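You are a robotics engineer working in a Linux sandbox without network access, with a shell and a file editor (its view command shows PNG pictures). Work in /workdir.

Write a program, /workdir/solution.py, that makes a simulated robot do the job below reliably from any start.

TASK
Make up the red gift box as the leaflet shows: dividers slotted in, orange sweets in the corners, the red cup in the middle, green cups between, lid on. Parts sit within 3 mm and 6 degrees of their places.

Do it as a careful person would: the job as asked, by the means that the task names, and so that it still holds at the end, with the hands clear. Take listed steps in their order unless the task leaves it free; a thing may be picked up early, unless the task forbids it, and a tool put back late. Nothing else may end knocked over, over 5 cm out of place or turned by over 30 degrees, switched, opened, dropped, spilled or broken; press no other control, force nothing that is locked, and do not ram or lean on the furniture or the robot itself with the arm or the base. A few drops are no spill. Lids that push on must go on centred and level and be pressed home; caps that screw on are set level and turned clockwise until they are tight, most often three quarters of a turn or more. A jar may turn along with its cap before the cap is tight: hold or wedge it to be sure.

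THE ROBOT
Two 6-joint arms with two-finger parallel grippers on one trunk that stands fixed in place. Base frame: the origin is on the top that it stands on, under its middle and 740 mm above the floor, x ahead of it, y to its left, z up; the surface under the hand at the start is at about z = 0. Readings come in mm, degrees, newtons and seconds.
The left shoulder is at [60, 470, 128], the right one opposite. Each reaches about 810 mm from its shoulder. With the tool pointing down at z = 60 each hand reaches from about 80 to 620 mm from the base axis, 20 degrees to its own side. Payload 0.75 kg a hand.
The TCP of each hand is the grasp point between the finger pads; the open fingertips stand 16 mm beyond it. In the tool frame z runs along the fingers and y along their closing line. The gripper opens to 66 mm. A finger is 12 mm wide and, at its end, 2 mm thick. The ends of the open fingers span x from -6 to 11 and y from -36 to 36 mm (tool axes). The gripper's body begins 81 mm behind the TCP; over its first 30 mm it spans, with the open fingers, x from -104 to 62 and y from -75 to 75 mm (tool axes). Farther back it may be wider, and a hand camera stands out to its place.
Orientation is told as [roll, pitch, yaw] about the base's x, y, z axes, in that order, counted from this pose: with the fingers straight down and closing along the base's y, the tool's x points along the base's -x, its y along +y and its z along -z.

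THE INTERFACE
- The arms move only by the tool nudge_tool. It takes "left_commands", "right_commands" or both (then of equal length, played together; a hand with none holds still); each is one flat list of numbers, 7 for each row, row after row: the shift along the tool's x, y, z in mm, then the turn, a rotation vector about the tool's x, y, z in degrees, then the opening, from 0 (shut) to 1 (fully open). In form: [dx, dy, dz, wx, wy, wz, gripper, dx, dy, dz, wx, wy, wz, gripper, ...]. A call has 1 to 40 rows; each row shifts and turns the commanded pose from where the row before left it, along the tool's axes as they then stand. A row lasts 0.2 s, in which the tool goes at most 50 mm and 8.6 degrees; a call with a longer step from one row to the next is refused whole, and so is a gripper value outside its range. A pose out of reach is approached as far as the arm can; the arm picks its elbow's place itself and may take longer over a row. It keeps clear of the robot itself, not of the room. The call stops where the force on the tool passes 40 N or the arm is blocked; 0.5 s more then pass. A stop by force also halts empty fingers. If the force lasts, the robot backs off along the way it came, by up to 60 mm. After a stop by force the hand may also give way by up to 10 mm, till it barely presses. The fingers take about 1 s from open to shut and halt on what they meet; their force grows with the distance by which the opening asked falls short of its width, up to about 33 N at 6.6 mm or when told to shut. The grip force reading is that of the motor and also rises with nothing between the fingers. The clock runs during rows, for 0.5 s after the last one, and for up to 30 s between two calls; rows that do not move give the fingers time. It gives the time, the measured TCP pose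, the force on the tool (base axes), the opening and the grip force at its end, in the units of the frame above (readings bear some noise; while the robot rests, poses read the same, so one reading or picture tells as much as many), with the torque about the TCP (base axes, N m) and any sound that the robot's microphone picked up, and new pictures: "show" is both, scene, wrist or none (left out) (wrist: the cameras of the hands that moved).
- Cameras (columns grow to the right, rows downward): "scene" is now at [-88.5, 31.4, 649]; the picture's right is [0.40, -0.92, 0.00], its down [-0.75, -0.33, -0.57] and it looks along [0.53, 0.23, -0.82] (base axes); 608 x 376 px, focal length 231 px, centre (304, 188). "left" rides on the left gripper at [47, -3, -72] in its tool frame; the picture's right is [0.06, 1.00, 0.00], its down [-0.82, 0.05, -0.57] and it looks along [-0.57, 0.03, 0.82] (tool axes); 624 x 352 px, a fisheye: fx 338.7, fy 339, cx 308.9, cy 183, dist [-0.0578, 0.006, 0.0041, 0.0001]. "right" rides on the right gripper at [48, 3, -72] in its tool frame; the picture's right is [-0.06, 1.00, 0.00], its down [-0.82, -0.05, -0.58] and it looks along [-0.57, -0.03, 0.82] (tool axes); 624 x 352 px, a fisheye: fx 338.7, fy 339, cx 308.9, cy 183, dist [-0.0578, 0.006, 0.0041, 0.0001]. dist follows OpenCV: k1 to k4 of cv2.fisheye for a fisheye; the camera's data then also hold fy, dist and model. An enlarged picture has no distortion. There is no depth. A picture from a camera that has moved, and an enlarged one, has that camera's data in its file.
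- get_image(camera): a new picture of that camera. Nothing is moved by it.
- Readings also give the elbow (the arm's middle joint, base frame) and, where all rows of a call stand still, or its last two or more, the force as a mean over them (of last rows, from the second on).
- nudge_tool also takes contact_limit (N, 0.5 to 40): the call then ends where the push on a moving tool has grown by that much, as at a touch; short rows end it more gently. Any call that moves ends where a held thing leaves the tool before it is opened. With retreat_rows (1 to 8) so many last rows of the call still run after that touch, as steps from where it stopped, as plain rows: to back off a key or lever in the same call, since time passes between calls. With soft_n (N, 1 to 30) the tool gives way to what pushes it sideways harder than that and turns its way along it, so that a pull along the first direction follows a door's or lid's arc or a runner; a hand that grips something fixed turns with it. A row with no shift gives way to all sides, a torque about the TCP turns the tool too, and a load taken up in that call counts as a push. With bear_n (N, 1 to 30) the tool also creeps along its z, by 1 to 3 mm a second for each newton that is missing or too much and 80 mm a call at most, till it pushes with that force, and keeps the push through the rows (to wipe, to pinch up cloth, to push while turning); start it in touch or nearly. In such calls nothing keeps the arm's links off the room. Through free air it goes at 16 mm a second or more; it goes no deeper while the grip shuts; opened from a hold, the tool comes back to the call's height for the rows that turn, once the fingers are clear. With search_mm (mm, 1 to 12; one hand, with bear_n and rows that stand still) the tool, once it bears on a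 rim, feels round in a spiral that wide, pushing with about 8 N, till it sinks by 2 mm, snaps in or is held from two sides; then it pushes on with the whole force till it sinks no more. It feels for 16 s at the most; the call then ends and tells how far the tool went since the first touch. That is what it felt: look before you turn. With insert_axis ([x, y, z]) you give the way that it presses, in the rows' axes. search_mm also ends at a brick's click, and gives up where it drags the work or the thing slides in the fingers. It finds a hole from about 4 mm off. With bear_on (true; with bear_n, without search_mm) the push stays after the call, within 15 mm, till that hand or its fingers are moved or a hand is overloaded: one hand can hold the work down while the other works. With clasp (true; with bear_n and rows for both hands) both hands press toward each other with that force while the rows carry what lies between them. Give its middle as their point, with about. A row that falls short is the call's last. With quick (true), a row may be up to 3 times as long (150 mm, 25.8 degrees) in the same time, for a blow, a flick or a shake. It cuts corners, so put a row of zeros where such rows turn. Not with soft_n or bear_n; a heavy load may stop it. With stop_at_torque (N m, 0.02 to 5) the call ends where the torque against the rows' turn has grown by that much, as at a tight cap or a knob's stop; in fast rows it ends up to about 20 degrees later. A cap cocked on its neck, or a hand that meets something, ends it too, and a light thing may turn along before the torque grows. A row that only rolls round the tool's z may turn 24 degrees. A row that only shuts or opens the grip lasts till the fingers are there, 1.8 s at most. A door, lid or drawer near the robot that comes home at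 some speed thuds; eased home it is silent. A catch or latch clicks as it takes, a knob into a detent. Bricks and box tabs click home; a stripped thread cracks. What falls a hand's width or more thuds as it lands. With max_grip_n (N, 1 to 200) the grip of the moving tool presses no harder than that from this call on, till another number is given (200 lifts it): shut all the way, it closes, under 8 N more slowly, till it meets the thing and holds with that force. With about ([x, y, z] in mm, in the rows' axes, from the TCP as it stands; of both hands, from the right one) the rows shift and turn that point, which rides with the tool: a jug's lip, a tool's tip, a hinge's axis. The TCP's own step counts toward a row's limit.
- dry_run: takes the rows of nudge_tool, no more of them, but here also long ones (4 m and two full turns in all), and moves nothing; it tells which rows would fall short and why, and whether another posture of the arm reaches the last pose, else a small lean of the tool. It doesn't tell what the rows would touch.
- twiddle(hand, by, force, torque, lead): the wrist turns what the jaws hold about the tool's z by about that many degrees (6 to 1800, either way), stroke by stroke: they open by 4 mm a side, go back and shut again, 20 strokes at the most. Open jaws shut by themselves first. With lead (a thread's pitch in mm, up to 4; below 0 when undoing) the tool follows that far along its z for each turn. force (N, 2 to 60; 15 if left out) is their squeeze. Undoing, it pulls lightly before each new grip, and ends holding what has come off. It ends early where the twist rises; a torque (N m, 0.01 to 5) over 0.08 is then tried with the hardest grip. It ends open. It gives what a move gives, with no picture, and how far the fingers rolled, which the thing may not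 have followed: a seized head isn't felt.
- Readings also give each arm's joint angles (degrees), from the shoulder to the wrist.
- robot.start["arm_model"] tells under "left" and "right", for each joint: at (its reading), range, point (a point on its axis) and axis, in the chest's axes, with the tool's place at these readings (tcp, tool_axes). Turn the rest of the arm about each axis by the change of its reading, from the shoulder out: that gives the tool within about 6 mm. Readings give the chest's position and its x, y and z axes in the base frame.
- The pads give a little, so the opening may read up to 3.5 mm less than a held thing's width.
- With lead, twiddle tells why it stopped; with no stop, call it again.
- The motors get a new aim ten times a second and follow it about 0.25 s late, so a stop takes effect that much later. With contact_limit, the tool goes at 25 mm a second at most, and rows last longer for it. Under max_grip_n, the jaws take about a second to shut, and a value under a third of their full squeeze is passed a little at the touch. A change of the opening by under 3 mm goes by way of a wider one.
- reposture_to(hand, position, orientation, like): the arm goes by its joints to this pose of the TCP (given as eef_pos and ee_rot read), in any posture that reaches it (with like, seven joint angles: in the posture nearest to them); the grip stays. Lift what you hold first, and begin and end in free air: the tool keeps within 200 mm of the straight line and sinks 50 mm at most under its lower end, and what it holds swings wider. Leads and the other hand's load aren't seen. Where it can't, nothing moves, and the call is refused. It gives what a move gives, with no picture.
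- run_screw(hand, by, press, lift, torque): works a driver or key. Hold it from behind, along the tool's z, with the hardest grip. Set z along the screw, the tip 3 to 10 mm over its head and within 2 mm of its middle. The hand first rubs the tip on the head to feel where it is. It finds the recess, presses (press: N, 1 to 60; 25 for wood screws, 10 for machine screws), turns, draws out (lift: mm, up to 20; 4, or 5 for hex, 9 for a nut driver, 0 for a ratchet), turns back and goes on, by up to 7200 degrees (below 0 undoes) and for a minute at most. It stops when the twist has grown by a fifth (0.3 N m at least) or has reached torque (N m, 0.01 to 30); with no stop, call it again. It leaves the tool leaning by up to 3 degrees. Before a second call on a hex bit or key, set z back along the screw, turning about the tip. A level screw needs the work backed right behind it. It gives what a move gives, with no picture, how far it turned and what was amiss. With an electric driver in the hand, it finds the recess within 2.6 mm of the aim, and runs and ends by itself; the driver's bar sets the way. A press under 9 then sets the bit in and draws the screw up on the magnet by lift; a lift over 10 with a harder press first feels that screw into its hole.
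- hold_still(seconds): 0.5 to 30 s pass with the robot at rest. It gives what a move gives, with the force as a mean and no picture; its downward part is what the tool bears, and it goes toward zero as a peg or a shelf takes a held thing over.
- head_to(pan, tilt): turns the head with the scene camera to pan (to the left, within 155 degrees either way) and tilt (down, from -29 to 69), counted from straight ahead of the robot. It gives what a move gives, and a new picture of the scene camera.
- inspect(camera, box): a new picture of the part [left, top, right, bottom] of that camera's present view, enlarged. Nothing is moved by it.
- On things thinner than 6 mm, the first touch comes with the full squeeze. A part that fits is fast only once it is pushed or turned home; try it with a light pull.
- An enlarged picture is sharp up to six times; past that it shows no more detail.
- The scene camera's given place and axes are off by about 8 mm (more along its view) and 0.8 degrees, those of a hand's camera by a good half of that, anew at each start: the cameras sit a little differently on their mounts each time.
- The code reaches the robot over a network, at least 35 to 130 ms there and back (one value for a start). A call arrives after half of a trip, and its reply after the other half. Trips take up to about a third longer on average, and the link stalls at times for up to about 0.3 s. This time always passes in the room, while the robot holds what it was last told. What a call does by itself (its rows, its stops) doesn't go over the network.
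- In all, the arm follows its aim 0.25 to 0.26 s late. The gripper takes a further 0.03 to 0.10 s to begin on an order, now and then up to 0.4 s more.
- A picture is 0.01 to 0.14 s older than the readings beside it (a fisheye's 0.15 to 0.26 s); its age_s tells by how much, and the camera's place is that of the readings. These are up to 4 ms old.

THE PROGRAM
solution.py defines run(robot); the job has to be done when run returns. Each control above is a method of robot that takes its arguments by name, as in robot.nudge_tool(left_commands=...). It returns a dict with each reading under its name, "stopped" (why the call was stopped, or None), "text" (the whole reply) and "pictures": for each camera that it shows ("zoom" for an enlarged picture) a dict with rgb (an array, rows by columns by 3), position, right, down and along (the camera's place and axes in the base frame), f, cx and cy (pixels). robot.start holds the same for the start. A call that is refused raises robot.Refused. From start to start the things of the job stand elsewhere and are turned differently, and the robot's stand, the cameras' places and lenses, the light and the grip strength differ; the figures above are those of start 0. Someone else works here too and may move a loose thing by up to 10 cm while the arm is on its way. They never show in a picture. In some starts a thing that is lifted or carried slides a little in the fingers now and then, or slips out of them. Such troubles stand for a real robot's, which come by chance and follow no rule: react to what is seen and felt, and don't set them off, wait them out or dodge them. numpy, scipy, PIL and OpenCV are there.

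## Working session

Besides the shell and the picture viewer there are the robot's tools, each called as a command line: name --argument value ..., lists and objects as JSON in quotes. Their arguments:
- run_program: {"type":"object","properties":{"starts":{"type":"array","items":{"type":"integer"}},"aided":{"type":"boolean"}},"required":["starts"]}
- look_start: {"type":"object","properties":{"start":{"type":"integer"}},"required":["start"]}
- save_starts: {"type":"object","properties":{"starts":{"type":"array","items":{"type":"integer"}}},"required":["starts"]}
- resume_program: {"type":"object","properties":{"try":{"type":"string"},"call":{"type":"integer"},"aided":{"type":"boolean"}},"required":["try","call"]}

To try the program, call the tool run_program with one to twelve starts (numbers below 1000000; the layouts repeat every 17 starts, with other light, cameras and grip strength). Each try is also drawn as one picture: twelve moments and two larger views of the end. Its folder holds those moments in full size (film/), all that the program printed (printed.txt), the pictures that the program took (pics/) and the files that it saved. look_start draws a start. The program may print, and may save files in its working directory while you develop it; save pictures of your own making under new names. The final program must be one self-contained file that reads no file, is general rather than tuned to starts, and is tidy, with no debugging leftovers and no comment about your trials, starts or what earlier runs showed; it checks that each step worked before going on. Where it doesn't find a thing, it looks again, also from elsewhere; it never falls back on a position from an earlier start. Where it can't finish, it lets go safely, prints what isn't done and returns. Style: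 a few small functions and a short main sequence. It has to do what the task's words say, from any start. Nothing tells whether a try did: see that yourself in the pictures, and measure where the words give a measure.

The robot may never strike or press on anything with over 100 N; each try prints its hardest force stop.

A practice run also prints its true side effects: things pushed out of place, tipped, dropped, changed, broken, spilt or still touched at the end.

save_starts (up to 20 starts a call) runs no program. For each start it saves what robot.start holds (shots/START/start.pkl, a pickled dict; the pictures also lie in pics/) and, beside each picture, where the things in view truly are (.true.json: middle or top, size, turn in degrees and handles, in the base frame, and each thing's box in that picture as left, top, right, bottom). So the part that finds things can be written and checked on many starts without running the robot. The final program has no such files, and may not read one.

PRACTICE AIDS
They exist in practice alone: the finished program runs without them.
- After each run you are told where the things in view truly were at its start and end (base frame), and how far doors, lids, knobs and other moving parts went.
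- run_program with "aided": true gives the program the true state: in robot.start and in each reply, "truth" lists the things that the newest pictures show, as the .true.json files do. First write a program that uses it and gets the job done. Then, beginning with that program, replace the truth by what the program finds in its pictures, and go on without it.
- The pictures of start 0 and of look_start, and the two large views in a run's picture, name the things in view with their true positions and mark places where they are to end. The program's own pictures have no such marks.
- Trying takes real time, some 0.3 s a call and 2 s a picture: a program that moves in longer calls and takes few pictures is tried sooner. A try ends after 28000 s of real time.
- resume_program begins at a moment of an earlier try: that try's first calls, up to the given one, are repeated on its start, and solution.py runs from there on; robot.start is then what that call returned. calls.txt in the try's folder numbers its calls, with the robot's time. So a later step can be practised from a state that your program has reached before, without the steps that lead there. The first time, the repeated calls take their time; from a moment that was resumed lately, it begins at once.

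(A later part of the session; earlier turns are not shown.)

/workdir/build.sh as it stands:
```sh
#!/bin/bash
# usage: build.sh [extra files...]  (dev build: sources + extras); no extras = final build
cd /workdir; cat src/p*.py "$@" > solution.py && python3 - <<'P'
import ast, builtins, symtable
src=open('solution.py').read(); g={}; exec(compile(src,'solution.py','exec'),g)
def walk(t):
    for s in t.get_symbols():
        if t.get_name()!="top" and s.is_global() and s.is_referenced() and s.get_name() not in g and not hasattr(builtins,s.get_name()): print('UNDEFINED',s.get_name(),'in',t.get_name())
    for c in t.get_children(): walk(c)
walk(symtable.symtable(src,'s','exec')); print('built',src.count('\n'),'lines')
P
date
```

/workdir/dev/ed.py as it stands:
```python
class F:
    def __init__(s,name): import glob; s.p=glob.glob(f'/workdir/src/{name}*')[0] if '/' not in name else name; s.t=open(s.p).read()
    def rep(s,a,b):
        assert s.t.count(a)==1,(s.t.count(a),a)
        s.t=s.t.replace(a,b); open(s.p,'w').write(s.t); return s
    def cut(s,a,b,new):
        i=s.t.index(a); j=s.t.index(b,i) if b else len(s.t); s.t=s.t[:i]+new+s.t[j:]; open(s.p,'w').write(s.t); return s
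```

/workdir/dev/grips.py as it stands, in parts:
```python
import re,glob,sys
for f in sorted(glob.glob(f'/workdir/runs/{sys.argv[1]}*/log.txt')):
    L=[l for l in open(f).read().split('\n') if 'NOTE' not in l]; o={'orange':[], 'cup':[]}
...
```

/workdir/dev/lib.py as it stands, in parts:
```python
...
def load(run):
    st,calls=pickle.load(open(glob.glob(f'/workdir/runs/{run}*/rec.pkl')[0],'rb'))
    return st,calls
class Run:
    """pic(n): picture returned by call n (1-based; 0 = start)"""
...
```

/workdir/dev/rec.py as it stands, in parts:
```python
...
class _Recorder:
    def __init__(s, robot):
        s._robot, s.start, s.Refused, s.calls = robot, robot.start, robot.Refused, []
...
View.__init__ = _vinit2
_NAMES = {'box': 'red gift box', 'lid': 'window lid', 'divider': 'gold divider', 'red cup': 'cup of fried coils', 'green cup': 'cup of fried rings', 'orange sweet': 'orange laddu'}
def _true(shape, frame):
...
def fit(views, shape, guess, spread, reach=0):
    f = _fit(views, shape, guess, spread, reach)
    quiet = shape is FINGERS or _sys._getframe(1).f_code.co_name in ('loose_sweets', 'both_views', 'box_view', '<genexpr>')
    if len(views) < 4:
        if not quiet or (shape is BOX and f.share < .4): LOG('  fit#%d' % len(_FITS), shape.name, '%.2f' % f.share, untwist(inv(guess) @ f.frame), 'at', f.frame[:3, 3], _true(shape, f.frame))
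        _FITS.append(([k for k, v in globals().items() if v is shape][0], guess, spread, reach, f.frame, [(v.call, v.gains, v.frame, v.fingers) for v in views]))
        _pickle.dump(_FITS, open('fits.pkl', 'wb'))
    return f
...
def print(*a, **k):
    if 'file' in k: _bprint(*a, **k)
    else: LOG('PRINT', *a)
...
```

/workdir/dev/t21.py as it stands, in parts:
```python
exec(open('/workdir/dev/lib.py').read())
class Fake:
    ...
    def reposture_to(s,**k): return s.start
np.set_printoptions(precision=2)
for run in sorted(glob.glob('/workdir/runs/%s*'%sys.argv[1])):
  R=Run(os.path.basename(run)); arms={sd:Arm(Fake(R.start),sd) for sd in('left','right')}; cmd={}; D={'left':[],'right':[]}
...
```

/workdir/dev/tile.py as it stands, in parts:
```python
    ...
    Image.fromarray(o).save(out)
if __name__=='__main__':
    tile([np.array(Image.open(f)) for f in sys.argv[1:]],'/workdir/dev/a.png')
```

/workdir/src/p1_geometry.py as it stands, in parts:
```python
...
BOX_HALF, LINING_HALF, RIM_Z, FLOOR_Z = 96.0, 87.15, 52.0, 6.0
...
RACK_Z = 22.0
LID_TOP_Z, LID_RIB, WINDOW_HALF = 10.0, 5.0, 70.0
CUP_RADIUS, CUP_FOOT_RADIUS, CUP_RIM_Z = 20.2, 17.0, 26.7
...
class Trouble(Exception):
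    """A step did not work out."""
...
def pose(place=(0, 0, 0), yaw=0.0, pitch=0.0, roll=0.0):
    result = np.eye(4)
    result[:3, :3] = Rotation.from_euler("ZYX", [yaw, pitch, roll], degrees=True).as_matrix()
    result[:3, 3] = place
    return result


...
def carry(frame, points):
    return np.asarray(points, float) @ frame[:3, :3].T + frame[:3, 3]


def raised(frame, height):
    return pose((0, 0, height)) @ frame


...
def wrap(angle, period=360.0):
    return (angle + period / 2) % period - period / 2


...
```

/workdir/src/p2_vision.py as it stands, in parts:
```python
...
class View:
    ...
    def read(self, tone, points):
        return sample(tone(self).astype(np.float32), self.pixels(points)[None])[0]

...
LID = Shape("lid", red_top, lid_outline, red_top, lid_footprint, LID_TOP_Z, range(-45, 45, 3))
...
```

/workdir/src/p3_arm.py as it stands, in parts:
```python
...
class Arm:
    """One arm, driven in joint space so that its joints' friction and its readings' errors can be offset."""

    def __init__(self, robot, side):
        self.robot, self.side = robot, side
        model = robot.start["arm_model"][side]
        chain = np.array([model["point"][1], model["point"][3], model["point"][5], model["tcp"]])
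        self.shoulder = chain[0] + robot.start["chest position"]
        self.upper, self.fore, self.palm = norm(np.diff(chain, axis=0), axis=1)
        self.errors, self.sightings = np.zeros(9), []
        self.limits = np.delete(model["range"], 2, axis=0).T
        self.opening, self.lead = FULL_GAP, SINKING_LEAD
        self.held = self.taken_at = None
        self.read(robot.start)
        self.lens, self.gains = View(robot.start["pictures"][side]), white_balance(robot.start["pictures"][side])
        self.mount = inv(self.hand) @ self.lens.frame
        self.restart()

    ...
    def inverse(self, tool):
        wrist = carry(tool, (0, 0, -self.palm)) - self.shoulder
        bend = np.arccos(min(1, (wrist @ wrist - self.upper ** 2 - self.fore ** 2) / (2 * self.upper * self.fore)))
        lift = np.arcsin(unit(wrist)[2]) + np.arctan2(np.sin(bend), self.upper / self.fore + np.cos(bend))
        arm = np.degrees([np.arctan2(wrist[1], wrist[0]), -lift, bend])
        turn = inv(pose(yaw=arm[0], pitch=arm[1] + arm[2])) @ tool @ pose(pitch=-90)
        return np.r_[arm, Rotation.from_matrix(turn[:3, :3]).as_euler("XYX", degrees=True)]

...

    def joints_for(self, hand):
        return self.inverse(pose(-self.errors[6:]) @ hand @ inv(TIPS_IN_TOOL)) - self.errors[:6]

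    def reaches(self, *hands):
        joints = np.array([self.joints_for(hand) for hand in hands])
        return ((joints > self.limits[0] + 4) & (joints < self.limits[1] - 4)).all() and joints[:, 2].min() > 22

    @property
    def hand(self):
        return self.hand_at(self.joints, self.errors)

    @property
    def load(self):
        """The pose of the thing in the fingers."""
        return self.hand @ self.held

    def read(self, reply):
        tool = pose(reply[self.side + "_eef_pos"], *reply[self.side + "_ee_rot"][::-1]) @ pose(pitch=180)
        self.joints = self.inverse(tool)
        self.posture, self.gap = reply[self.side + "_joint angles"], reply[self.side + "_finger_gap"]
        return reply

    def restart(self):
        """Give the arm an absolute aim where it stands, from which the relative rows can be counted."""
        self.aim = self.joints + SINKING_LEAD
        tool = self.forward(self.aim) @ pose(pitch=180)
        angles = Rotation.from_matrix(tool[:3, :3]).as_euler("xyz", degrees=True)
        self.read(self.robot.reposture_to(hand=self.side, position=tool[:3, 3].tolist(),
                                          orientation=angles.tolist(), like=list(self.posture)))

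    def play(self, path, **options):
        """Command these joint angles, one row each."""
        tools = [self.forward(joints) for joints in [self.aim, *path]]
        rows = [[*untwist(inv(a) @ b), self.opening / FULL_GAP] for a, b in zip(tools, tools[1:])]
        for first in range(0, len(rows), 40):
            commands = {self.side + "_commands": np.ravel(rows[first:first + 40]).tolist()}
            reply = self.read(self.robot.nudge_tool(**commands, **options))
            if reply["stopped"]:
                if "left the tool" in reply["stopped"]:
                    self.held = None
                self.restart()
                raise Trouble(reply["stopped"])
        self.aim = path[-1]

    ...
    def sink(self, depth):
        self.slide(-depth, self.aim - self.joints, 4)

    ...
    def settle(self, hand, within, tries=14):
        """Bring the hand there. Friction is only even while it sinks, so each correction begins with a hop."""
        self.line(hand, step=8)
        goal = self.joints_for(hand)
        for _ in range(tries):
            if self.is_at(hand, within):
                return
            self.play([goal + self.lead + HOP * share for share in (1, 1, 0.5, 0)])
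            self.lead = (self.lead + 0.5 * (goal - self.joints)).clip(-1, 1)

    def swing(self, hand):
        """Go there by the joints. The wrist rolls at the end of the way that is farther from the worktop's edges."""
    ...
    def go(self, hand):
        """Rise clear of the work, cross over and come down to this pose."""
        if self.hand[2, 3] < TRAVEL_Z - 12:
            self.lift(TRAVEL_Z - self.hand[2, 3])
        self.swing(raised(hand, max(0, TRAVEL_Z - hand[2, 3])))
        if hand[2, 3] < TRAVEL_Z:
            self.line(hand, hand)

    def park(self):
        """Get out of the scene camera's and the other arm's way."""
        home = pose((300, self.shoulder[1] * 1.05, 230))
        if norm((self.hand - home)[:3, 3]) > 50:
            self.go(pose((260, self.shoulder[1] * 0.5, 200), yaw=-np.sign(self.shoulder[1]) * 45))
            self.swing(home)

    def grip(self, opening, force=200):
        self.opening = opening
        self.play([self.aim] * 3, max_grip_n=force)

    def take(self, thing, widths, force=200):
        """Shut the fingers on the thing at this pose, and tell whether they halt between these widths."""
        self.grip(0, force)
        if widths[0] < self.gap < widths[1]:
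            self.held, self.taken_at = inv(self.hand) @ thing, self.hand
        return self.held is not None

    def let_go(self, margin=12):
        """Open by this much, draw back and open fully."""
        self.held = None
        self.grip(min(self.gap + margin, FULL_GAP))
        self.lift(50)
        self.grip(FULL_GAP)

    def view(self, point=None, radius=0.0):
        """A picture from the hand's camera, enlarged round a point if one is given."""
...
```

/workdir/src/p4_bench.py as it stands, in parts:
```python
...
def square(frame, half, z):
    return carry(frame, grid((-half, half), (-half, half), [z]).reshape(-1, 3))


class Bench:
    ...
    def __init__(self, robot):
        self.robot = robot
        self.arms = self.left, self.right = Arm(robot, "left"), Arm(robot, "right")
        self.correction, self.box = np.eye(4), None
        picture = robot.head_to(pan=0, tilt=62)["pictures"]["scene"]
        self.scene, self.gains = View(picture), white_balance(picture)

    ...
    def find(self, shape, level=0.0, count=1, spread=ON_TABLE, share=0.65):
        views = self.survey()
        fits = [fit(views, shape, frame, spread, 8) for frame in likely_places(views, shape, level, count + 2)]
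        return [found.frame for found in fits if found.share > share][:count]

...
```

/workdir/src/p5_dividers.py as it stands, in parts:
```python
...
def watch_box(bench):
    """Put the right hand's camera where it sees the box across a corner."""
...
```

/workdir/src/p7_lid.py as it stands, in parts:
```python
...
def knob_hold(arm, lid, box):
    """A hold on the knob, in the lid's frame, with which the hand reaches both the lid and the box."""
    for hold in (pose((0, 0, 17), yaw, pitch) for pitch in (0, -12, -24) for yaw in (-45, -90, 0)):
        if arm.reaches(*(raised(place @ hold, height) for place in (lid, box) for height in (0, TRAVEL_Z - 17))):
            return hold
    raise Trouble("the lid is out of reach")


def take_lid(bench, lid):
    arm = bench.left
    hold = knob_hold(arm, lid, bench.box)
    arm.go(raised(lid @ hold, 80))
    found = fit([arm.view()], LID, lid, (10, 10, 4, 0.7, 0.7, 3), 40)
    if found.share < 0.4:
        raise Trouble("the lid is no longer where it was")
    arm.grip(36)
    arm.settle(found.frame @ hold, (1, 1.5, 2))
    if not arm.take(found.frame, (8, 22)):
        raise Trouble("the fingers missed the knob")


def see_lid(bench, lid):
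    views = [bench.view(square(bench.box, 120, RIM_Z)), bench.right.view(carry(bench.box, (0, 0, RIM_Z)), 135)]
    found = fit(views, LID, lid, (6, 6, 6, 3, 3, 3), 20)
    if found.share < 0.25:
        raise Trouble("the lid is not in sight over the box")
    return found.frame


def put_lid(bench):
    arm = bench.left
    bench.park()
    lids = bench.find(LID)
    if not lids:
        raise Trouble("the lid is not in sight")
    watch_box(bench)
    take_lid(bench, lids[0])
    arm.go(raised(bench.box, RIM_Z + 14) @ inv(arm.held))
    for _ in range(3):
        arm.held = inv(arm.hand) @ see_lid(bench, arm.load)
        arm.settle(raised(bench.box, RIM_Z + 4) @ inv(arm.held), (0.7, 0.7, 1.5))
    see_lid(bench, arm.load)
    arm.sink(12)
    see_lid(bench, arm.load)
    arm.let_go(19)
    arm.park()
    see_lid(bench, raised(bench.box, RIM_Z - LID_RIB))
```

```bash
cd /workdir && cat > /tmp/e.py <<'E'
exec(open('/workdir/dev/ed.py').read())
F('p1').rep("LID_TOP_Z, LID_RIB, WINDOW_HALF = 10.0, 5.0, 70.0","LID_TOP_Z, LID_RIB, WINDOW_HALF = 11.0, 6.0, 70.0")
f=F('p3')
f.rep('''    def __init__(self, robot, side):
        self.robot, self.side = robot, side''','''    def __init__(self, robot, side, readings):
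        self.robot, self.side, self.readings = robot, side, readings''')
f.rep("        self.read(robot.start)\n","")
f.cut("    def read(self, reply):","    def restart","")
f.rep('''    @property
    def hand(self):''','''    @property
    def joints(self):
        tool = pose(self.readings[self.side + "_eef_pos"], *self.readings[self.side + "_ee_rot"][::-1])
        return self.inverse(tool @ pose(pitch=180))

    @property
    def gap(self):
        return self.readings[self.side + "_finger_gap"]

    @property
    def hand(self):''')
f.rep('''        self.read(self.robot.reposture_to(hand=self.side, position=tool[:3, 3].tolist(),
                                          orientation=angles.tolist(), like=list(self.posture)))''','''        self.readings.update(self.robot.reposture_to(
            hand=self.side, position=tool[:3, 3].tolist(), orientation=angles.tolist(),
            like=list(self.readings[self.side + "_joint angles"])))''')
f.rep('''            reply = self.read(self.robot.nudge_tool(**commands, **options))
''','''            reply = self.robot.nudge_tool(**commands, **options)
            self.readings.update(reply)
''')
f.rep(".clip(-1, 1)",".clip(-1.5, 1.2)").rep('''            self.swing(home)
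''','''            self.swing(home)
            self.restart()
''')
F('p4').rep('''        self.robot = robot
        self.arms = self.left, self.right = Arm(robot, "left"), Arm(robot, "right")''','''        self.robot, readings = robot, dict(robot.start)
        self.arms = self.left, self.right = Arm(robot, "left", readings), Arm(robot, "right", readings)''')
F('p7').cut("def take_lid",None,'''def take_lid(bench, lid):
    arm = bench.left
    hold = knob_hold(arm, lid, bench.box)
    arm.go(raised(lid @ hold, 80))
    found = fit([arm.view()], LID, lid, (10, 10, 4, 1, 1, 3), 40)
    if found.share < 0.5:
        raise Trouble("the lid is no longer where it was")
    arm.grip(36)
    arm.settle(found.frame @ hold, (1, 1.5, 2))
    if not arm.take(found.frame, (8, 22)):
        raise Trouble("the fingers missed the knob")


def see_lid(bench, lid):
    views = [bench.view(square(bench.box, 120, RIM_Z)), bench.right.view(carry(bench.box, (0, 0, RIM_Z)), 135)]
    found = fit(views, LID, lid, (6, 6, 6, 3, 3, 3), 25)
    if found.share < 0.35:
        raise Trouble("the lid is not in sight over the box")
    return found.frame


def corner_offsets(lid, place):
    return abs(square(inv(place) @ lid, BOX_HALF, 0) - square(pose(), BOX_HALF, 0)).max(0)


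def lower_lid(bench, seat):
    """Hold the lid centred and level just over the rim, then press it home."""
    arm, above = bench.left, raised(seat, LID_RIB + 5)
    arm.go(raised(above, 14) @ inv(arm.held))
    for _ in range(4):
        arm.held = inv(arm.hand) @ see_lid(bench, arm.load)
        if (corner_offsets(arm.load, above) < (1.1, 1.1, 3)).all():
            break
        arm.settle(above @ inv(arm.held), (0.7, 0.8, 1.5))
    arm.sink(arm.load[2, 3] - seat[2, 3] + 4)
    arm.let_go(19)


def put_lid(bench):
    watch_box(bench)
    if bench.left.held is None:
        lids = bench.find(LID) or bench.find(LID, RIM_Z)
        if not lids:
            raise Trouble("the lid is not in sight")
        take_lid(bench, lids[0])
    seat = raised(bench.box, RIM_Z - LID_RIB)
    lower_lid(bench, seat)
    bench.left.park()
    lid = see_lid(bench, seat)
    if norm((lid - seat)[:2, 3]) > 2.2 or corner_offsets(lid, seat)[2] > 3:
        take_lid(bench, lid)
        raise Trouble("the lid is not seated")
''')
E
python3 /tmp/e.py; ./build.sh dev/rec.py
cat > dev/score.py <<'E'
# score.py RUNPREFIX : judge aided runs from the last truth of each thing; summarise troubles
exec(open('/workdir/dev/lib.py').read())
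def judge(T):
    g=lambda n:[t for t in T if t['name']==n]; b=g('red gift box')
    if not b: return 'no box truth'
    B=pose((*b[0]['centre'][:2],0),wrap(b[0]['yaw'],90)); out=[]; ok=True
    for n,z,places in (('gold divider',20,[(29.5,0),(-29.5,0),(0,29.5),(0,-29.5)]),('cup of fried coils',22,[(0,0)]),('cup of fried rings',22,[(59,0),(0,59),(0,-59),(-59,0)]),('orange laddu',25,[(59,59),(59,-59),(-59,59),(-59,-59)]),('window lid',62.5,[(0,0)])):
        e=[min([norm(carry(inv(B),t['centre'])-(*p,z)) for t in g(n)],default=99) for p in places]; ok&=max(e)<=3 and all(min(t.get('tilt',0),180-t.get('tilt',0))<6 for t in g(n)); out.append('%s %.1f'%(n.split()[-1][:3],max(e)))
    return ('OK  ' if ok else 'FAIL ')+' '.join(out)
if __name__=='__main__':
  for run in sorted(glob.glob('/workdir/runs/%s*'%sys.argv[1])):
    R=Run(os.path.basename(run)); Ts=[c[2].get('truth') or [] for c in R.calls if isinstance(c[2],dict) and c[1].get('camera')=='scene']
    Ts=[T for T in Ts if any(t['name']=='red gift box' for t in T)]
    print(os.path.basename(run),judge(Ts[-1]) if Ts else '',len(R.calls))
    for l in open(run+'/log.txt'):
        if 'PRINT' in l or 'NOTE' in l or 'Error' in l or 'REFUSED' in l: print('    ',l.replace('PRINT ','').replace('; the commanded pose is now the measured one','').strip()[:130])
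E
python3 dev/score.py 019
```

```text
built 1190 lines
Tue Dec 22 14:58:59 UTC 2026
019_start19 OK  div 0.7 coi 0.0 rin 1.9 lad 2.7 lid 0.5 776
     [626] orange sweet: stopped in row 6 (left hand): the held thing left the tool
019_start26 OK  div 0.8 coi 2.0 rin 1.4 lad 1.4 lid 0.5 610
     [542] lid: stopped in row 12 (left hand): the held thing left the tool
019_start29 OK  div 1.1 coi 1.0 rin 1.6 lad 2.0 lid 1.1 679
     [427] orange sweet: the fingers missed the orange sweet
019_start30 OK  div 1.4 coi 1.0 rin 1.3 lad 2.3 lid 2.3 583
```

run_program --starts '[51,52,54,55,56,57,58,59,61,62,65,66]' --aided true

```text
start 51: the program ran to its end; ended at 980 s after 723 calls; force stops 0; side effects: none; picture: runs/020_start51/film.png
truly, at the start (base frame, mm): red gift box middle [322.0, 109.0, 26.0], turned -93.0 degrees; gold divider middle [237.0, 340.0, 22.0], turned -88.0 degrees; gold divider middle [273.0, 341.0, 22.0], turned -88.0 degrees; gold divider middle [309.0, 343.0, 22.0], turned -88.0 degrees; gold divider middle [345.0, 344.0, 22.0], turned -88.0 degrees; orange laddu middle [272.0, -95.0, 23.0], turned -43.0 degrees; orange laddu middle [189.0, -241.0, 19.0], turned 164.0 degrees; orange laddu middle [271.0, -209.0, 23.0], turned -175.0 degrees; orange laddu middle [399.0, -49.0, 23.0], turned -144.0 degrees; cup of fried rings middle [82.0, 102.0, 16.0], turned -165.0 degrees; cup of fried rings middle [344.0, -207.0, 20.0], turned -34.0 degrees; cup of fried rings middle [413.0, -121.0, 20.0], turned 33.0 degrees; cup of fried rings middle [188.0, -117.0, 16.0], turned 165.0 degrees; cup of fried coils middle [417.0, -206.0, 20.0], turned 107.0 degrees; window lid middle [490.0, 328.0, 17.0], turned -89.0 degrees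; square steel tray middle [342.0, -134.0, 6.0], turned -89.0 degrees
truly, at the end (base frame, mm): red gift box middle [322.0, 109.0, 26.0], turned -93.0 degrees; gold divider middle [351.0, 108.0, 20.0], turned -93.0 degrees; gold divider middle [293.0, 110.0, 20.0], turned -93.0 degrees; gold divider middle [324.0, 138.0, 20.0], turned -4.0 degrees; gold divider middle [320.0, 79.0, 20.0], turned -3.0 degrees; orange laddu middle [384.0, 164.0, 25.0], turned 13.0 degrees; orange laddu middle [117.0, -1.0, 19.0], turned 164.0 degrees; orange laddu middle [149.0, 88.0, 19.0], turned -159.0 degrees; orange laddu middle [399.0, -49.0, 23.0], turned -144.0 degrees; cup of fried rings middle [326.0, 168.0, 22.0], turned -177.0 degrees; cup of fried rings middle [319.0, 50.0, 22.0], turned 52.0 degrees; cup of fried rings middle [262.0, 112.0, 22.0], turned -17.0 degrees; cup of fried rings middle [380.0, 105.0, 22.0], turned -13.0 degrees; cup of fried coils middle [321.0, 109.0, 22.0], turned 147.0 degrees; window lid middle [490.0, 328.0, 17.0], turned -89.0 degrees; red handwheel middle [380.0, 486.0, 38.0], turned -180.0 degrees

start 52: the program ran to its end; ended at 857 s after 677 calls; force stops 0; side effects: none; picture: runs/020_start52/film.png
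truly, at the start (base frame, mm): red gift box middle [340.0, 14.0, 26.0], turned -88.0 degrees; gold divider middle [208.0, 241.0, 22.0], turned -89.0 degrees; gold divider middle [244.0, 242.0, 22.0], turned -89.0 degrees; gold divider middle [280.0, 243.0, 22.0], turned -89.0 degrees; gold divider middle [316.0, 244.0, 22.0], turned -89.0 degrees; orange laddu middle [184.0, -24.0, 19.0], turned 21.0 degrees; orange laddu middle [243.0, -169.0, 23.0], turned -22.0 degrees; orange laddu middle [241.0, -232.0, 23.0], turned 2.0 degrees; orange laddu middle [316.0, -152.0, 23.0], turned -129.0 degrees; cup of fried rings middle [134.0, -251.0, 16.0], turned 30.0 degrees; cup of fried rings middle [317.0, -298.0, 20.0], turned -35.0 degrees; cup of fried rings middle [517.0, -381.0, 16.0], turned 142.0 degrees; cup of fried rings middle [389.0, -225.0, 20.0], turned 59.0 degrees; cup of fried coils middle [390.0, -298.0, 20.0], turned 106.0 degrees; window lid middle [465.0, 238.0, 17.0], turned -92.0 degrees; square steel tray middle [316.0, -225.0, 6.0], turned -90.0 degrees
truly, at the end (base frame, mm): red gift box middle [340.0, 12.0, 26.0], turned -88.0 degrees; gold divider middle [369.0, 13.0, 20.0], turned -88.0 degrees; gold divider middle [310.0, 11.0, 20.0], turned -88.0 degrees; gold divider middle [339.0, 41.0, 20.0], turned 2.0 degrees; gold divider middle [341.0, -18.0, 20.0], turned 2.0 degrees; orange laddu middle [281.0, -48.0, 25.0], turned 48.0 degrees; orange laddu middle [279.0, 70.0, 25.0], turned -119.0 degrees; orange laddu middle [396.0, 73.0, 25.0], turned 149.0 degrees; orange laddu middle [401.0, -45.0, 25.0], turned -68.0 degrees; cup of fried rings middle [399.0, 14.0, 22.0], turned -162.0 degrees; cup of fried rings middle [342.0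, -47.0, 22.0], turned 29.0 degrees; cup of fried rings middle [281.0, 10.0, 22.0], turned -19.0 degrees; cup of fried rings middle [339.0, 71.0, 22.0], turned 167.0 degrees; cup of fried coils middle [341.0, 13.0, 22.0], turned -43.0 degrees; window lid middle [340.0, 13.0, 63.0], turned -88.0 degrees; brass barrel middle [335.0, -465.0, 57.0], turned -90.0 degrees

start 54: the program ran to its end; ended at 764 s after 613 calls; force stops 0; side effects: none; picture: runs/020_start54/film.png
truly, at the start (base frame, mm): red gift box middle [325.0, -9.0, 26.0], turned -89.0 degrees; gold divider middle [211.0, 236.0, 22.0], turned -94.0 degrees; gold divider middle [247.0, 233.0, 22.0], turned -94.0 degrees; gold divider middle [283.0, 231.0, 22.0], turned -94.0 degrees; gold divider middle [319.0, 228.0, 22.0], turned -94.0 degrees; orange laddu middle [119.0, -24.0, 19.0], turned -166.0 degrees; orange laddu middle [285.0, -201.0, 23.0], turned 38.0 degrees; orange laddu middle [122.0, -208.0, 19.0], turned 150.0 degrees; orange laddu middle [150.0, -109.0, 19.0], turned 94.0 degrees; cup of fried rings middle [79.0, -310.0, 16.0], turned 37.0 degrees; cup of fried rings middle [281.0, -283.0, 20.0], turned -30.0 degrees; cup of fried rings middle [383.0, -175.0, 20.0], turned 11.0 degrees; cup of fried rings middle [382.0, -248.0, 20.0], turned 58.0 degrees; cup of fried coils middle [466.0, -400.0, 16.0], turned 130.0 degrees; window lid middle [519.0, 205.0, 17.0], turned -91.0 degrees; divider rack middle [265.0, 232.0, 9.0], turned -94.0 degrees
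truly, at the end (base frame, mm): red gift box middle [324.0, -6.0, 26.0], turned -88.0 degrees; gold divider middle [354.0, -6.0, 20.0], turned -88.0 degrees; gold divider middle [294.0, -8.0, 20.0], turned -88.0 degrees; gold divider middle [323.0, 22.0, 20.0], turned 2.0 degrees; gold divider middle [325.0, -36.0, 20.0], turned 2.0 degrees; orange laddu middle [268.0, -68.0, 25.0], turned -168.0 degrees; orange laddu middle [381.0, 55.0, 25.0], turned -140.0 degrees; orange laddu middle [263.0, 49.0, 25.0], turned 62.0 degrees; orange laddu middle [385.0, -64.0, 25.0], turned 160.0 degrees; cup of fried rings middle [266.0, -9.0, 22.0], turned -80.0 degrees; cup of fried rings middle [326.0, -67.0, 22.0], turned -55.0 degrees; cup of fried rings middle [383.0, -4.0, 22.0], turned 123.0 degrees; cup of fried rings middle [322.0, 52.0, 22.0], turned -91.0 degrees; cup of fried coils middle [324.0, -7.0, 22.0], turned 147.0 degrees; window lid middle [325.0, -6.0, 63.0], turned -88.0 degrees; brass barrel middle [335.0, -465.0, 57.0], turned -90.0 degrees

start 55: the program ran to its end; ended at 1014 s after 760 calls; force stops 0; side effects: none; picture: runs/020_start55/film.png
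truly, at the start (base frame, mm): red gift box middle [305.0, 45.0, 26.0], turned -90.0 degrees; gold divider middle [132.0, 283.0, 22.0], turned -109.0 degrees; gold divider middle [166.0, 271.0, 22.0], turned -109.0 degrees; gold divider middle [200.0, 260.0, 22.0], turned -109.0 degrees; gold divider middle [234.0, 248.0, 22.0], turned -109.0 degrees; orange laddu middle [240.0, -114.0, 23.0], turned 90.0 degrees; orange laddu middle [240.0, -187.0, 23.0], turned 137.0 degrees; orange laddu middle [454.0, -348.0, 19.0], turned -1.0 degrees; orange laddu middle [140.0, 16.0, 19.0], turned -128.0 degrees; cup of fried rings middle [383.0, -247.0, 20.0], turned -53.0 degrees; cup of fried rings middle [159.0, -278.0, 16.0], turned 48.0 degrees; cup of fried rings middle [161.0, 131.0, 16.0], turned 169.0 degrees; cup of fried rings middle [277.0, -260.0, 20.0], turned -140.0 degrees; cup of fried coils middle [70.0, -56.0, 16.0], turned -175.0 degrees; window lid middle [511.0, 289.0, 17.0], turned -91.0 degrees; square steel tray middle [313.0, -187.0, 6.0], turned -90.0 degrees
truly, at the end (base frame, mm): red gift box middle [288.0, 23.0, 26.0], turned -91.0 degrees; gold divider middle [317.0, 22.0, 20.0], turned -91.0 degrees; gold divider middle [258.0, 23.0, 20.0], turned -91.0 degrees; gold divider middle [288.0, 52.0, 20.0], turned -1.0 degrees; gold divider middle [286.0, -7.0, 20.0], turned -1.0 degrees; orange laddu middle [230.0, 82.0, 25.0], turned 133.0 degrees; orange laddu middle [349.0, 80.0, 25.0], turned -79.0 degrees; orange laddu middle [227.0, -36.0, 25.0], turned -88.0 degrees; orange laddu middle [344.0, -38.0, 25.0], turned 5.0 degrees; cup of fried rings middle [229.0, 24.0, 22.0], turned 139.0 degrees; cup of fried rings middle [286.0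, -37.0, 22.0], turned 134.0 degrees; cup of fried rings middle [348.0, 22.0, 22.0], turned 63.0 degrees; cup of fried rings middle [289.0, 82.0, 22.0], turned -8.0 degrees; cup of fried coils middle [288.0, 22.0, 22.0], turned -175.0 degrees; window lid middle [288.0, 23.0, 63.0], turned -91.0 degrees; brass barrel middle [335.0, -415.0, 57.0], turned -90.0 degrees

start 56: the program ran to its end; ended at 505 s after 440 calls; force stops 0; side effects: none; picture: runs/020_start56/film.png
truly, at the start (base frame, mm): red gift box middle [323.0, -12.0, 26.0], turned -90.0 degrees; gold divider middle [168.0, 239.0, 22.0], turned -100.0 degrees; gold divider middle [204.0, 233.0, 22.0], turned -100.0 degrees; gold divider middle [239.0, 227.0, 22.0], turned -100.0 degrees; gold divider middle [275.0, 220.0, 22.0], turned -100.0 degrees; orange laddu middle [94.0, -67.0, 19.0], turned -121.0 degrees; orange laddu middle [240.0, -237.0, 23.0], turned 137.0 degrees; orange laddu middle [499.0, -392.0, 19.0], turned 146.0 degrees; orange laddu middle [111.0, 79.0, 19.0], turned 63.0 degrees; cup of fried rings middle [108.0, -348.0, 16.0], turned 145.0 degrees; cup of fried rings middle [63.0, -268.0, 16.0], turned -117.0 degrees; cup of fried rings middle [357.0, -170.0, 20.0], turned 161.0 degrees; cup of fried rings middle [386.0, -237.0, 20.0], turned 59.0 degrees; cup of fried coils middle [97.0, -164.0, 16.0], turned -49.0 degrees; window lid middle [471.0, 233.0, 17.0], turned -176.0 degrees; square steel tray middle [313.0, -237.0, 6.0], turned -90.0 degrees
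truly, at the end (base frame, mm): red gift box middle [323.0, -12.0, 26.0], turned -90.0 degrees; gold divider middle [293.0, -12.0, 20.0], turned -90.0 degrees; gold divider middle [352.0, -12.0, 20.0], turned -90.0 degrees; gold divider middle [323.0, 18.0, 20.0], turned 0.0 degrees; gold divider middle [323.0, -42.0, 20.0], turned 0.0 degrees; orange laddu middle [94.0, -67.0, 19.0], turned -121.0 degrees; orange laddu middle [240.0, -237.0, 23.0], turned 137.0 degrees; orange laddu middle [499.0, -392.0, 19.0], turned 146.0 degrees; orange laddu middle [111.0, 79.0, 19.0], turned 63.0 degrees; cup of fried rings middle [108.0, -348.0, 16.0], turned 145.0 degrees; cup of fried rings middle [323.0, -72.0, 22.0], turned -101.0 degrees; cup of fried rings middle [382.0, -13.0, 22.0], turned -63.0 degrees; cup of fried rings middle [324.0, 46.0, 22.0], turned 167.0 degrees; cup of fried coils middle [322.0, -13.0, 22.0], turned 57.0 degrees; window lid middle [471.0, 233.0, 17.0], turned -176.0 degrees; brass barrel middle [335.0, -465.0, 57.0], turned -90.0 degrees

start 57: the program ran to its end; ended at 756 s after 589 calls; force stops 0; side effects: none; picture: runs/020_start57/film.png
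truly, at the start (base frame, mm): red gift box middle [344.0, -2.0, 26.0], turned -87.0 degrees; gold divider middle [213.0, 224.0, 22.0], turned -85.0 degrees; gold divider middle [249.0, 228.0, 22.0], turned -85.0 degrees; gold divider middle [285.0, 231.0, 22.0], turned -85.0 degrees; gold divider middle [321.0, 234.0, 22.0], turned -85.0 degrees; orange laddu middle [92.0, -49.0, 19.0], turned -63.0 degrees; orange laddu middle [309.0, -239.0, 23.0], turned 131.0 degrees; orange laddu middle [473.0, -412.0, 19.0], turned 11.0 degrees; orange laddu middle [46.0, -256.0, 19.0], turned 163.0 degrees; cup of fried rings middle [76.0, -133.0, 16.0], turned -133.0 degrees; cup of fried rings middle [313.0, -310.0, 20.0], turned -35.0 degrees; cup of fried rings middle [278.0, -151.0, 20.0], turned -132.0 degrees; cup of fried rings middle [386.0, -237.0, 20.0], turned 59.0 degrees; cup of fried coils middle [386.0, -310.0, 20.0], turned 106.0 degrees; window lid middle [465.0, 225.0, 17.0], turned -93.0 degrees; square steel tray middle [313.0, -237.0, 6.0], turned -90.0 degrees
truly, at the end (base frame, mm): red gift box middle [345.0, -2.0, 26.0], turned -87.0 degrees; gold divider middle [315.0, -4.0, 20.0], turned -87.0 degrees; gold divider middle [375.0, 0.0, 20.0], turned -87.0 degrees; gold divider middle [346.0, -31.0, 20.0], turned 3.0 degrees; gold divider middle [344.0, 27.0, 20.0], turned 3.0 degrees; orange laddu middle [407.0, -58.0, 25.0], turned 53.0 degrees; orange laddu middle [401.0, 61.0, 25.0], turned -59.0 degrees; orange laddu middle [288.0, -65.0, 25.0], turned -60.0 degrees; orange laddu middle [283.0, 54.0, 25.0], turned 107.0 degrees; cup of fried rings middle [405.0, 1.0, 22.0], turned -42.0 degrees; cup of fried rings middle [285.0, -6.0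, 22.0], turned -145.0 degrees; cup of fried rings middle [340.0, 57.0, 22.0], turned 6.0 degrees; cup of fried rings middle [347.0, -61.0, 22.0], turned 35.0 degrees; cup of fried coils middle [345.0, -3.0, 22.0], turned 5.0 degrees; window lid middle [346.0, -2.0, 63.0], turned -87.0 degrees; brass barrel middle [335.0, -465.0, 57.0], turned -90.0 degrees

start 58: the program ran to its end; ended at 877 s after 635 calls; force stops 0; side effects: none; picture: runs/020_start58/film.png
truly, at the start (base frame, mm): red gift box middle [290.0, 61.0, 26.0], turned -89.0 degrees; gold divider middle [133.0, 285.0, 22.0], turned -95.0 degrees; gold divider middle [169.0, 282.0, 22.0], turned -95.0 degrees; gold divider middle [204.0, 279.0, 22.0], turned -95.0 degrees; gold divider middle [240.0, 276.0, 22.0], turned -95.0 degrees; orange laddu middle [126.0, 18.0, 19.0], turned -27.0 degrees; orange laddu middle [51.0, -166.0, 19.0], turned 99.0 degrees; orange laddu middle [147.0, -50.0, 19.0], turned 98.0 degrees; orange laddu middle [437.0, -6.0, 19.0], turned -81.0 degrees; cup of fried rings middle [238.0, -194.0, 20.0], turned 40.0 degrees; cup of fried rings middle [359.0, -114.0, 20.0], turned -82.0 degrees; cup of fried rings middle [460.0, -321.0, 16.0], turned -83.0 degrees; cup of fried rings middle [153.0, -144.0, 16.0], turned 139.0 degrees; cup of fried coils middle [386.0, -260.0, 20.0], turned 106.0 degrees; window lid middle [471.0, 287.0, 17.0], turned -91.0 degrees; square steel tray middle [313.0, -187.0, 6.0], turned -90.0 degrees
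truly, at the end (base frame, mm): red gift box middle [286.0, 66.0, 26.0], turned -89.0 degrees; gold divider middle [315.0, 66.0, 20.0], turned -89.0 degrees; gold divider middle [256.0, 65.0, 20.0], turned -89.0 degrees; gold divider middle [285.0, 95.0, 20.0], turned 1.0 degrees; gold divider middle [286.0, 36.0, 20.0], turned 1.0 degrees; orange laddu middle [227.0, 124.0, 25.0], turned -57.0 degrees; orange laddu middle [229.0, 5.0, 25.0], turned 82.0 degrees; orange laddu middle [346.0, 7.0, 25.0], turned -123.0 degrees; orange laddu middle [344.0, 126.0, 25.0], turned -22.0 degrees; cup of fried rings middle [346.0, 67.0, 22.0], turned -160.0 degrees; cup of fried rings middle [287.0, 5.0, 22.0], turned -68.0 degrees; cup of fried rings middle [228.0, 63.0, 22.0], turned 113.0 degrees; cup of fried rings middle [285.0, 125.0, 22.0], turned -56.0 degrees; cup of fried coils middle [286.0, 65.0, 22.0], turned -44.0 degrees; window lid middle [286.0, 65.0, 63.0], turned -89.0 degrees; brass barrel middle [335.0, -415.0, 57.0], turned -90.0 degrees

start 59: the program ran to its end; ended at 982 s after 713 calls; force stops 0; side effects: none; picture: runs/020_start59/film.png
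truly, at the start (base frame, mm): red gift box middle [318.0, 67.0, 26.0], turned -90.0 degrees; gold divider middle [163.0, 261.0, 22.0], turned -73.0 degrees; gold divider middle [197.0, 272.0, 22.0], turned -73.0 degrees; gold divider middle [231.0, 282.0, 22.0], turned -73.0 degrees; gold divider middle [266.0, 293.0, 22.0], turned -73.0 degrees; orange laddu middle [150.0, 102.0, 19.0], turned -99.0 degrees; orange laddu middle [113.0, -268.0, 19.0], turned -63.0 degrees; orange laddu middle [240.0, -188.0, 23.0], turned -162.0 degrees; orange laddu middle [102.0, -1.0, 19.0], turned 118.0 degrees; cup of fried rings middle [249.0, -124.0, 20.0], turned -19.0 degrees; cup of fried rings middle [376.0, -185.0, 20.0], turned -176.0 degrees; cup of fried rings middle [461.0, -76.0, 16.0], turned -85.0 degrees; cup of fried rings middle [77.0, -191.0, 16.0], turned 119.0 degrees; cup of fried coils middle [490.0, -356.0, 16.0], turned -109.0 degrees; window lid middle [470.0, 283.0, 17.0], turned -93.0 degrees; square steel tray middle [313.0, -187.0, 6.0], turned -90.0 degrees
truly, at the end (base frame, mm): red gift box middle [318.0, 67.0, 26.0], turned -90.0 degrees; gold divider middle [348.0, 67.0, 20.0], turned -90.0 degrees; gold divider middle [288.0, 66.0, 20.0], turned -90.0 degrees; gold divider middle [318.0, 96.0, 20.0], turned 0.0 degrees; gold divider middle [318.0, 37.0, 20.0], turned 0.0 degrees; orange laddu middle [377.0, 126.0, 25.0], turned 109.0 degrees; orange laddu middle [259.0, 6.0, 25.0], turned 41.0 degrees; orange laddu middle [259.0, 125.0, 25.0], turned -148.0 degrees; orange laddu middle [378.0, 7.0, 25.0], turned -76.0 degrees; cup of fried rings middle [377.0, 68.0, 22.0], turned 146.0 degrees; cup of fried rings middle [317.0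, 125.0, 22.0], turned 13.0 degrees; cup of fried rings middle [258.0, 65.0, 22.0], turned 84.0 degrees; cup of fried rings middle [318.0, 9.0, 22.0], turned 134.0 degrees; cup of fried coils middle [317.0, 66.0, 22.0], turned -6.0 degrees; window lid middle [318.0, 67.0, 63.0], turned -90.0 degrees; brass barrel middle [335.0, -415.0, 57.0], turned -90.0 degrees

start 61: the program ran to its end; ended at 820 s after 631 calls; force stops 0; side effects: none; picture: runs/020_start61/film.png
truly, at the start (base frame, mm): red gift box middle [323.0, -10.0, 26.0], turned -87.0 degrees; gold divider middle [177.0, 231.0, 22.0], turned -82.0 degrees; gold divider middle [213.0, 235.0, 22.0], turned -82.0 degrees; gold divider middle [249.0, 240.0, 22.0], turned -82.0 degrees; gold divider middle [285.0, 245.0, 22.0], turned -82.0 degrees; orange laddu middle [240.0, -164.0, 23.0], turned 90.0 degrees; orange laddu middle [133.0, -74.0, 19.0], turned 94.0 degrees; orange laddu middle [70.0, -213.0, 19.0], turned 4.0 degrees; orange laddu middle [313.0, -164.0, 23.0], turned -129.0 degrees; cup of fried rings middle [249.0, -282.0, 20.0], turned -4.0 degrees; cup of fried rings middle [145.0, -284.0, 16.0], turned -170.0 degrees; cup of fried rings middle [386.0, -164.0, 20.0], turned 12.0 degrees; cup of fried rings middle [386.0, -237.0, 20.0], turned 59.0 degrees; cup of fried coils middle [435.0, -371.0, 16.0], turned -92.0 degrees; window lid middle [465.0, 225.0, 17.0], turned -90.0 degrees; divider rack middle [231.0, 238.0, 9.0], turned -82.0 degrees
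truly, at the end (base frame, mm): red gift box middle [322.0, -9.0, 26.0], turned -87.0 degrees; gold divider middle [352.0, -7.0, 20.0], turned -87.0 degrees; gold divider middle [293.0, -11.0, 20.0], turned -87.0 degrees; gold divider middle [324.0, -38.0, 20.0], turned 3.0 degrees; gold divider middle [320.0, 20.0, 20.0], turned 3.0 degrees; orange laddu middle [384.0, -63.0, 25.0], turned 5.0 degrees; orange laddu middle [378.0, 54.0, 25.0], turned -81.0 degrees; orange laddu middle [267.0, -72.0, 25.0], turned 36.0 degrees; orange laddu middle [260.0, 46.0, 25.0], turned 100.0 degrees; cup of fried rings middle [318.0, 51.0, 22.0], turned 164.0 degrees; cup of fried rings middle [380.0, -5.0, 22.0], turned 11.0 degrees; cup of fried rings middle [262.0, -11.0, 22.0], turned 137.0 degrees; cup of fried rings middle [325.0, -69.0, 22.0], turned 92.0 degrees; cup of fried coils middle [322.0, -8.0, 22.0], turned -72.0 degrees; window lid middle [322.0, -8.0, 63.0], turned -87.0 degrees; brass barrel middle [335.0, -465.0, 57.0], turned -90.0 degrees

start 62: the program ran to its end; ended at 1042 s after 740 calls; force stops 0; side effects: none; picture: runs/020_start62/film.png
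truly, at the start (base frame, mm): red gift box middle [274.0, 58.0, 26.0], turned -91.0 degrees; gold divider middle [140.0, 275.0, 22.0], turned -92.0 degrees; gold divider middle [176.0, 274.0, 22.0], turned -92.0 degrees; gold divider middle [212.0, 273.0, 22.0], turned -92.0 degrees; gold divider middle [248.0, 272.0, 22.0], turned -92.0 degrees; orange laddu middle [352.0, -190.0, 23.0], turned -77.0 degrees; orange laddu middle [52.0, 80.0, 19.0], turned -69.0 degrees; orange laddu middle [201.0, -254.0, 23.0], turned -178.0 degrees; orange laddu middle [126.0, -180.0, 19.0], turned 108.0 degrees; cup of fried rings middle [355.0, -110.0, 20.0], turned 105.0 degrees; cup of fried rings middle [277.0, -197.0, 20.0], turned -156.0 degrees; cup of fried rings middle [-7.0, -136.0, 16.0], turned 173.0 degrees; cup of fried rings middle [388.0, -357.0, 16.0], turned -134.0 degrees; cup of fried coils middle [347.0, -259.0, 20.0], turned 104.0 degrees; window lid middle [430.0, 286.0, 17.0], turned -87.0 degrees; brass barrel middle [285.0, -415.0, 57.0], turned -90.0 degrees
truly, at the end (base frame, mm): red gift box middle [272.0, 58.0, 26.0], turned -91.0 degrees; gold divider middle [242.0, 59.0, 20.0], turned -91.0 degrees; gold divider middle [302.0, 58.0, 20.0], turned -91.0 degrees; gold divider middle [272.0, 88.0, 20.0], turned -1.0 degrees; gold divider middle [272.0, 29.0, 20.0], turned -1.0 degrees; orange laddu middle [213.0, 0.0, 25.0], turned -85.0 degrees; orange laddu middle [333.0, 116.0, 25.0], turned 136.0 degrees; orange laddu middle [329.0, -1.0, 25.0], turned -33.0 degrees; orange laddu middle [215.0, 119.0, 25.0], turned 31.0 degrees; cup of fried rings middle [274.0, 116.0, 22.0], turned -136.0 degrees; cup of fried rings middle [332.0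, 57.0, 22.0], turned -53.0 degrees; cup of fried rings middle [215.0, 59.0, 22.0], turned 141.0 degrees; cup of fried rings middle [271.0, -1.0, 22.0], turned -105.0 degrees; cup of fried coils middle [273.0, 58.0, 22.0], turned -32.0 degrees; window lid middle [273.0, 58.0, 63.0], turned -91.0 degrees; brass barrel middle [285.0, -415.0, 57.0], turned -90.0 degrees

start 65: the program ran to its end; ended at 858 s after 623 calls; force stops 0; side effects: none; picture: runs/020_start65/film.png
truly, at the start (base frame, mm): red gift box middle [310.0, 51.0, 26.0], turned -85.0 degrees; gold divider middle [136.0, 264.0, 22.0], turned -88.0 degrees; gold divider middle [172.0, 265.0, 22.0], turned -88.0 degrees; gold divider middle [208.0, 266.0, 22.0], turned -88.0 degrees; gold divider middle [244.0, 267.0, 22.0], turned -88.0 degrees; orange laddu middle [128.0, 56.0, 19.0], turned -177.0 degrees; orange laddu middle [85.0, -84.0, 19.0], turned -104.0 degrees; orange laddu middle [88.0, -262.0, 19.0], turned 77.0 degrees; orange laddu middle [340.0, -138.0, 23.0], turned -128.0 degrees; cup of fried rings middle [340.0, -243.0, 20.0], turned -43.0 degrees; cup of fried rings middle [268.0, -198.0, 20.0], turned -61.0 degrees; cup of fried rings middle [413.0, -136.0, 20.0], turned 13.0 degrees; cup of fried rings middle [414.0, -209.0, 20.0], turned 60.0 degrees; cup of fried coils middle [415.0, -282.0, 20.0], turned 107.0 degrees; window lid middle [473.0, 285.0, 17.0], turned -95.0 degrees; square steel tray middle [341.0, -210.0, 6.0], turned -89.0 degrees
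truly, at the end (base frame, mm): red gift box middle [310.0, 51.0, 26.0], turned -85.0 degrees; gold divider middle [340.0, 54.0, 20.0], turned -85.0 degrees; gold divider middle [280.0, 48.0, 20.0], turned -85.0 degrees; gold divider middle [307.0, 80.0, 20.0], turned 5.0 degrees; gold divider middle [313.0, 22.0, 20.0], turned 5.0 degrees; orange laddu middle [362.0, 115.0, 25.0], turned 99.0 degrees; orange laddu middle [374.0, -4.0, 25.0], turned 38.0 degrees; orange laddu middle [258.0, -13.0, 25.0], turned -155.0 degrees; orange laddu middle [247.0, 105.0, 25.0], turned -131.0 degrees; cup of fried rings middle [305.0, 110.0, 22.0], turned 76.0 degrees; cup of fried rings middle [369.0, 57.0, 22.0], turned 109.0 degrees; cup of fried rings middle [315.0, -7.0, 22.0], turned 5.0 degrees; cup of fried rings middle [253.0, 46.0, 22.0], turned -115.0 degrees; cup of fried coils middle [310.0, 50.0, 22.0], turned -142.0 degrees; window lid middle [311.0, 51.0, 63.0], turned -84.0 degrees; brass barrel middle [335.0, -415.0, 57.0], turned -90.0 degrees

start 66: the program ran to its end; ended at 629 s after 496 calls; force stops 0; side effects: none; picture: runs/020_start66/film.png
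truly, at the start (base frame, mm): red gift box middle [327.0, 4.0, 26.0], turned -83.0 degrees; gold divider middle [191.0, 244.0, 22.0], turned -98.0 degrees; gold divider middle [227.0, 239.0, 22.0], turned -98.0 degrees; gold divider middle [262.0, 234.0, 22.0], turned -98.0 degrees; gold divider middle [298.0, 229.0, 22.0], turned -98.0 degrees; orange laddu middle [278.0, -166.0, 23.0], turned -123.0 degrees; orange laddu middle [111.0, -298.0, 19.0], turned -135.0 degrees; orange laddu middle [150.0, -229.0, 19.0], turned 173.0 degrees; orange laddu middle [376.0, -166.0, 23.0], turned -130.0 degrees; cup of fried rings middle [84.0, -147.0, 16.0], turned 142.0 degrees; cup of fried rings middle [284.0, -285.0, 20.0], turned -166.0 degrees; cup of fried rings middle [469.0, -405.0, 16.0], turned -88.0 degrees; cup of fried rings middle [172.0, 56.0, 16.0], turned -110.0 degrees; cup of fried coils middle [386.0, -310.0, 20.0], turned 106.0 degrees; window lid middle [488.0, 242.0, 17.0], turned -91.0 degrees; square steel tray middle [313.0, -237.0, 6.0], turned -90.0 degrees
truly, at the end (base frame, mm): red gift box middle [327.0, 3.0, 26.0], turned -83.0 degrees; gold divider middle [357.0, 7.0, 20.0], turned -83.0 degrees; gold divider middle [299.0, 0.0, 20.0], turned -83.0 degrees; gold divider middle [324.0, 33.0, 20.0], turned 7.0 degrees; gold divider middle [331.0, -26.0, 20.0], turned 7.0 degrees; orange laddu middle [137.0, -40.0, 19.0], turned -155.0 degrees; orange laddu middle [111.0, -298.0, 19.0], turned -135.0 degrees; orange laddu middle [150.0, -229.0, 19.0], turned 173.0 degrees; orange laddu middle [119.0, 0.0, 25.0], turned -165.0 degrees; cup of fried rings middle [335.0, -56.0, 22.0], turned -88.0 degrees; cup of fried rings middle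 [319.0, 62.0, 22.0], turned 0.0 degrees; cup of fried rings middle [270.0, -4.0, 22.0], turned 117.0 degrees; cup of fried rings middle [386.0, 12.0, 22.0], turned 34.0 degrees; cup of fried coils middle [328.0, 3.0, 22.0], turned 143.0 degrees; window lid middle [488.0, 242.0, 17.0], turned -91.0 degrees; brass barrel middle [335.0, -465.0, 57.0], turned -90.0 degrees
```

```bash
cd /workdir; python3 dev/score.py 020; grep -h real runs/020*/log.txt | tr '\n' ' '; df -h /workdir | tail -1; du -sh runs
```

```text
020_start51 FAIL div 0.7 coi 1.0 rin 1.3 lad 118.0 lid 279.7 723
     [549] orange sweet: no hand can bring the orange sweet to its cell
     [563] orange sweet: stopped in row 9 (left hand): the held thing left the tool
     [583] orange sweet: stopped in row 4 (left hand): the held thing left the tool
     [680] orange sweet: no hand can bring the orange sweet to its cell
     [716] orange sweet: stopped in row 5 (left hand): the held thing left the tool
     [723] Not done: orange sweet, orange sweet, orange sweet, lid
020_start52 OK  div 0.5 coi 1.4 rin 1.1 lad 2.3 lid 1.1 677
     [288] red cup: stopped in row 10 (right hand): the held thing left the tool
     [601] orange sweet: stopped in row 11 (right hand): the held thing left the tool
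020_start54 OK  div 1.5 coi 1.0 rin 2.0 lad 1.9 lid 1.1 613
     [353] green cup: the green cup is no longer where it was
020_start55 OK  div 1.6 coi 1.0 rin 1.4 lad 2.2 lid 0.5 760
     [358] green cup: the green cup is no longer where it was
     [459] NOTE nudge_tool ["right hand out of reach, approached as far as the arm can: row 1 (row 1: the arm can't take that pose from
     [530] orange sweet: the orange sweet and its cell are not both in sight
     [637] orange sweet: the fingers missed the orange sweet
020_start56 FAIL div 0.5 coi 1.4 rin 83.5 lad 272.9 lid 289.8 440
     [420] green cup: no green cup is in sight and in reach
     [425] green cup: no green cup is in sight and in reach
     [430] green cup: no green cup is in sight and in reach
     [435] green cup: no green cup is in sight and in reach
     [440] green cup: no green cup is in sight and in reach
     [440] Not done: green cup, orange sweet, orange sweet, orange sweet, orange sweet, lid
020_start57 OK  div 0.7 coi 1.0 rin 1.9 lad 1.5 lid 1.1 589
     [387] green cup: stopped in row 8 (right hand): the held thing left the tool
020_start58 OK  div 0.7 coi 1.0 rin 2.2 lad 1.4 lid 1.1 635
020_start59 OK  div 1.1 coi 1.4 rin 2.2 lad 2.0 lid 0.5 713
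     [484] orange sweet: stopped in row 12 (left hand): the held thing left the tool
     [498] orange sweet: the orange sweet is no longer where it was
020_start61 OK  div 0.7 coi 1.0 rin 1.5 lad 1.8 lid 1.1 631
020_start62 OK  div 0.7 coi 1.0 rin 2.0 lad 1.4 lid 1.1 740
     [445] orange sweet: stopped in row 4 (left hand): the held thing left the tool
     [644] orange sweet: stopped in row 1 (right hand): the held thing left the tool
020_start65 OK  div 0.7 coi 1.0 rin 1.8 lad 1.6 lid 1.1 623
020_start66 FAIL div 1.4 coi 1.0 rin 1.9 lad 264.8 lid 291.7 496
     [476] orange sweet: no orange sweet is in sight and in reach
     [481] orange sweet: no orange sweet is in sight and in reach
     [486] orange sweet: no orange sweet is in sight and in reach
     [491] orange sweet: no orange sweet is in sight and in reach
     [496] orange sweet: no orange sweet is in sight and in reach
     [496] Not done: orange sweet, orange sweet, orange sweet, orange sweet, lid
[723] real 1123 cpu 41 [677] real 1070 cpu 40 [613] real 1035 cpu 40 [760] real 1220 cpu 40 [440] real 689 cpu 33 [589] real 988 cpu 37 [635] real 1118 cpu 37 [713] real 1197 cpu 40 [631] real 1028 cpu 38 [740] real 1198 cpu 40 [623] real 1041 cpu 38 [496] real 839 cpu 35 /dev/vda        252G  3.4G   78G   5% /
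2.0G	runs
```

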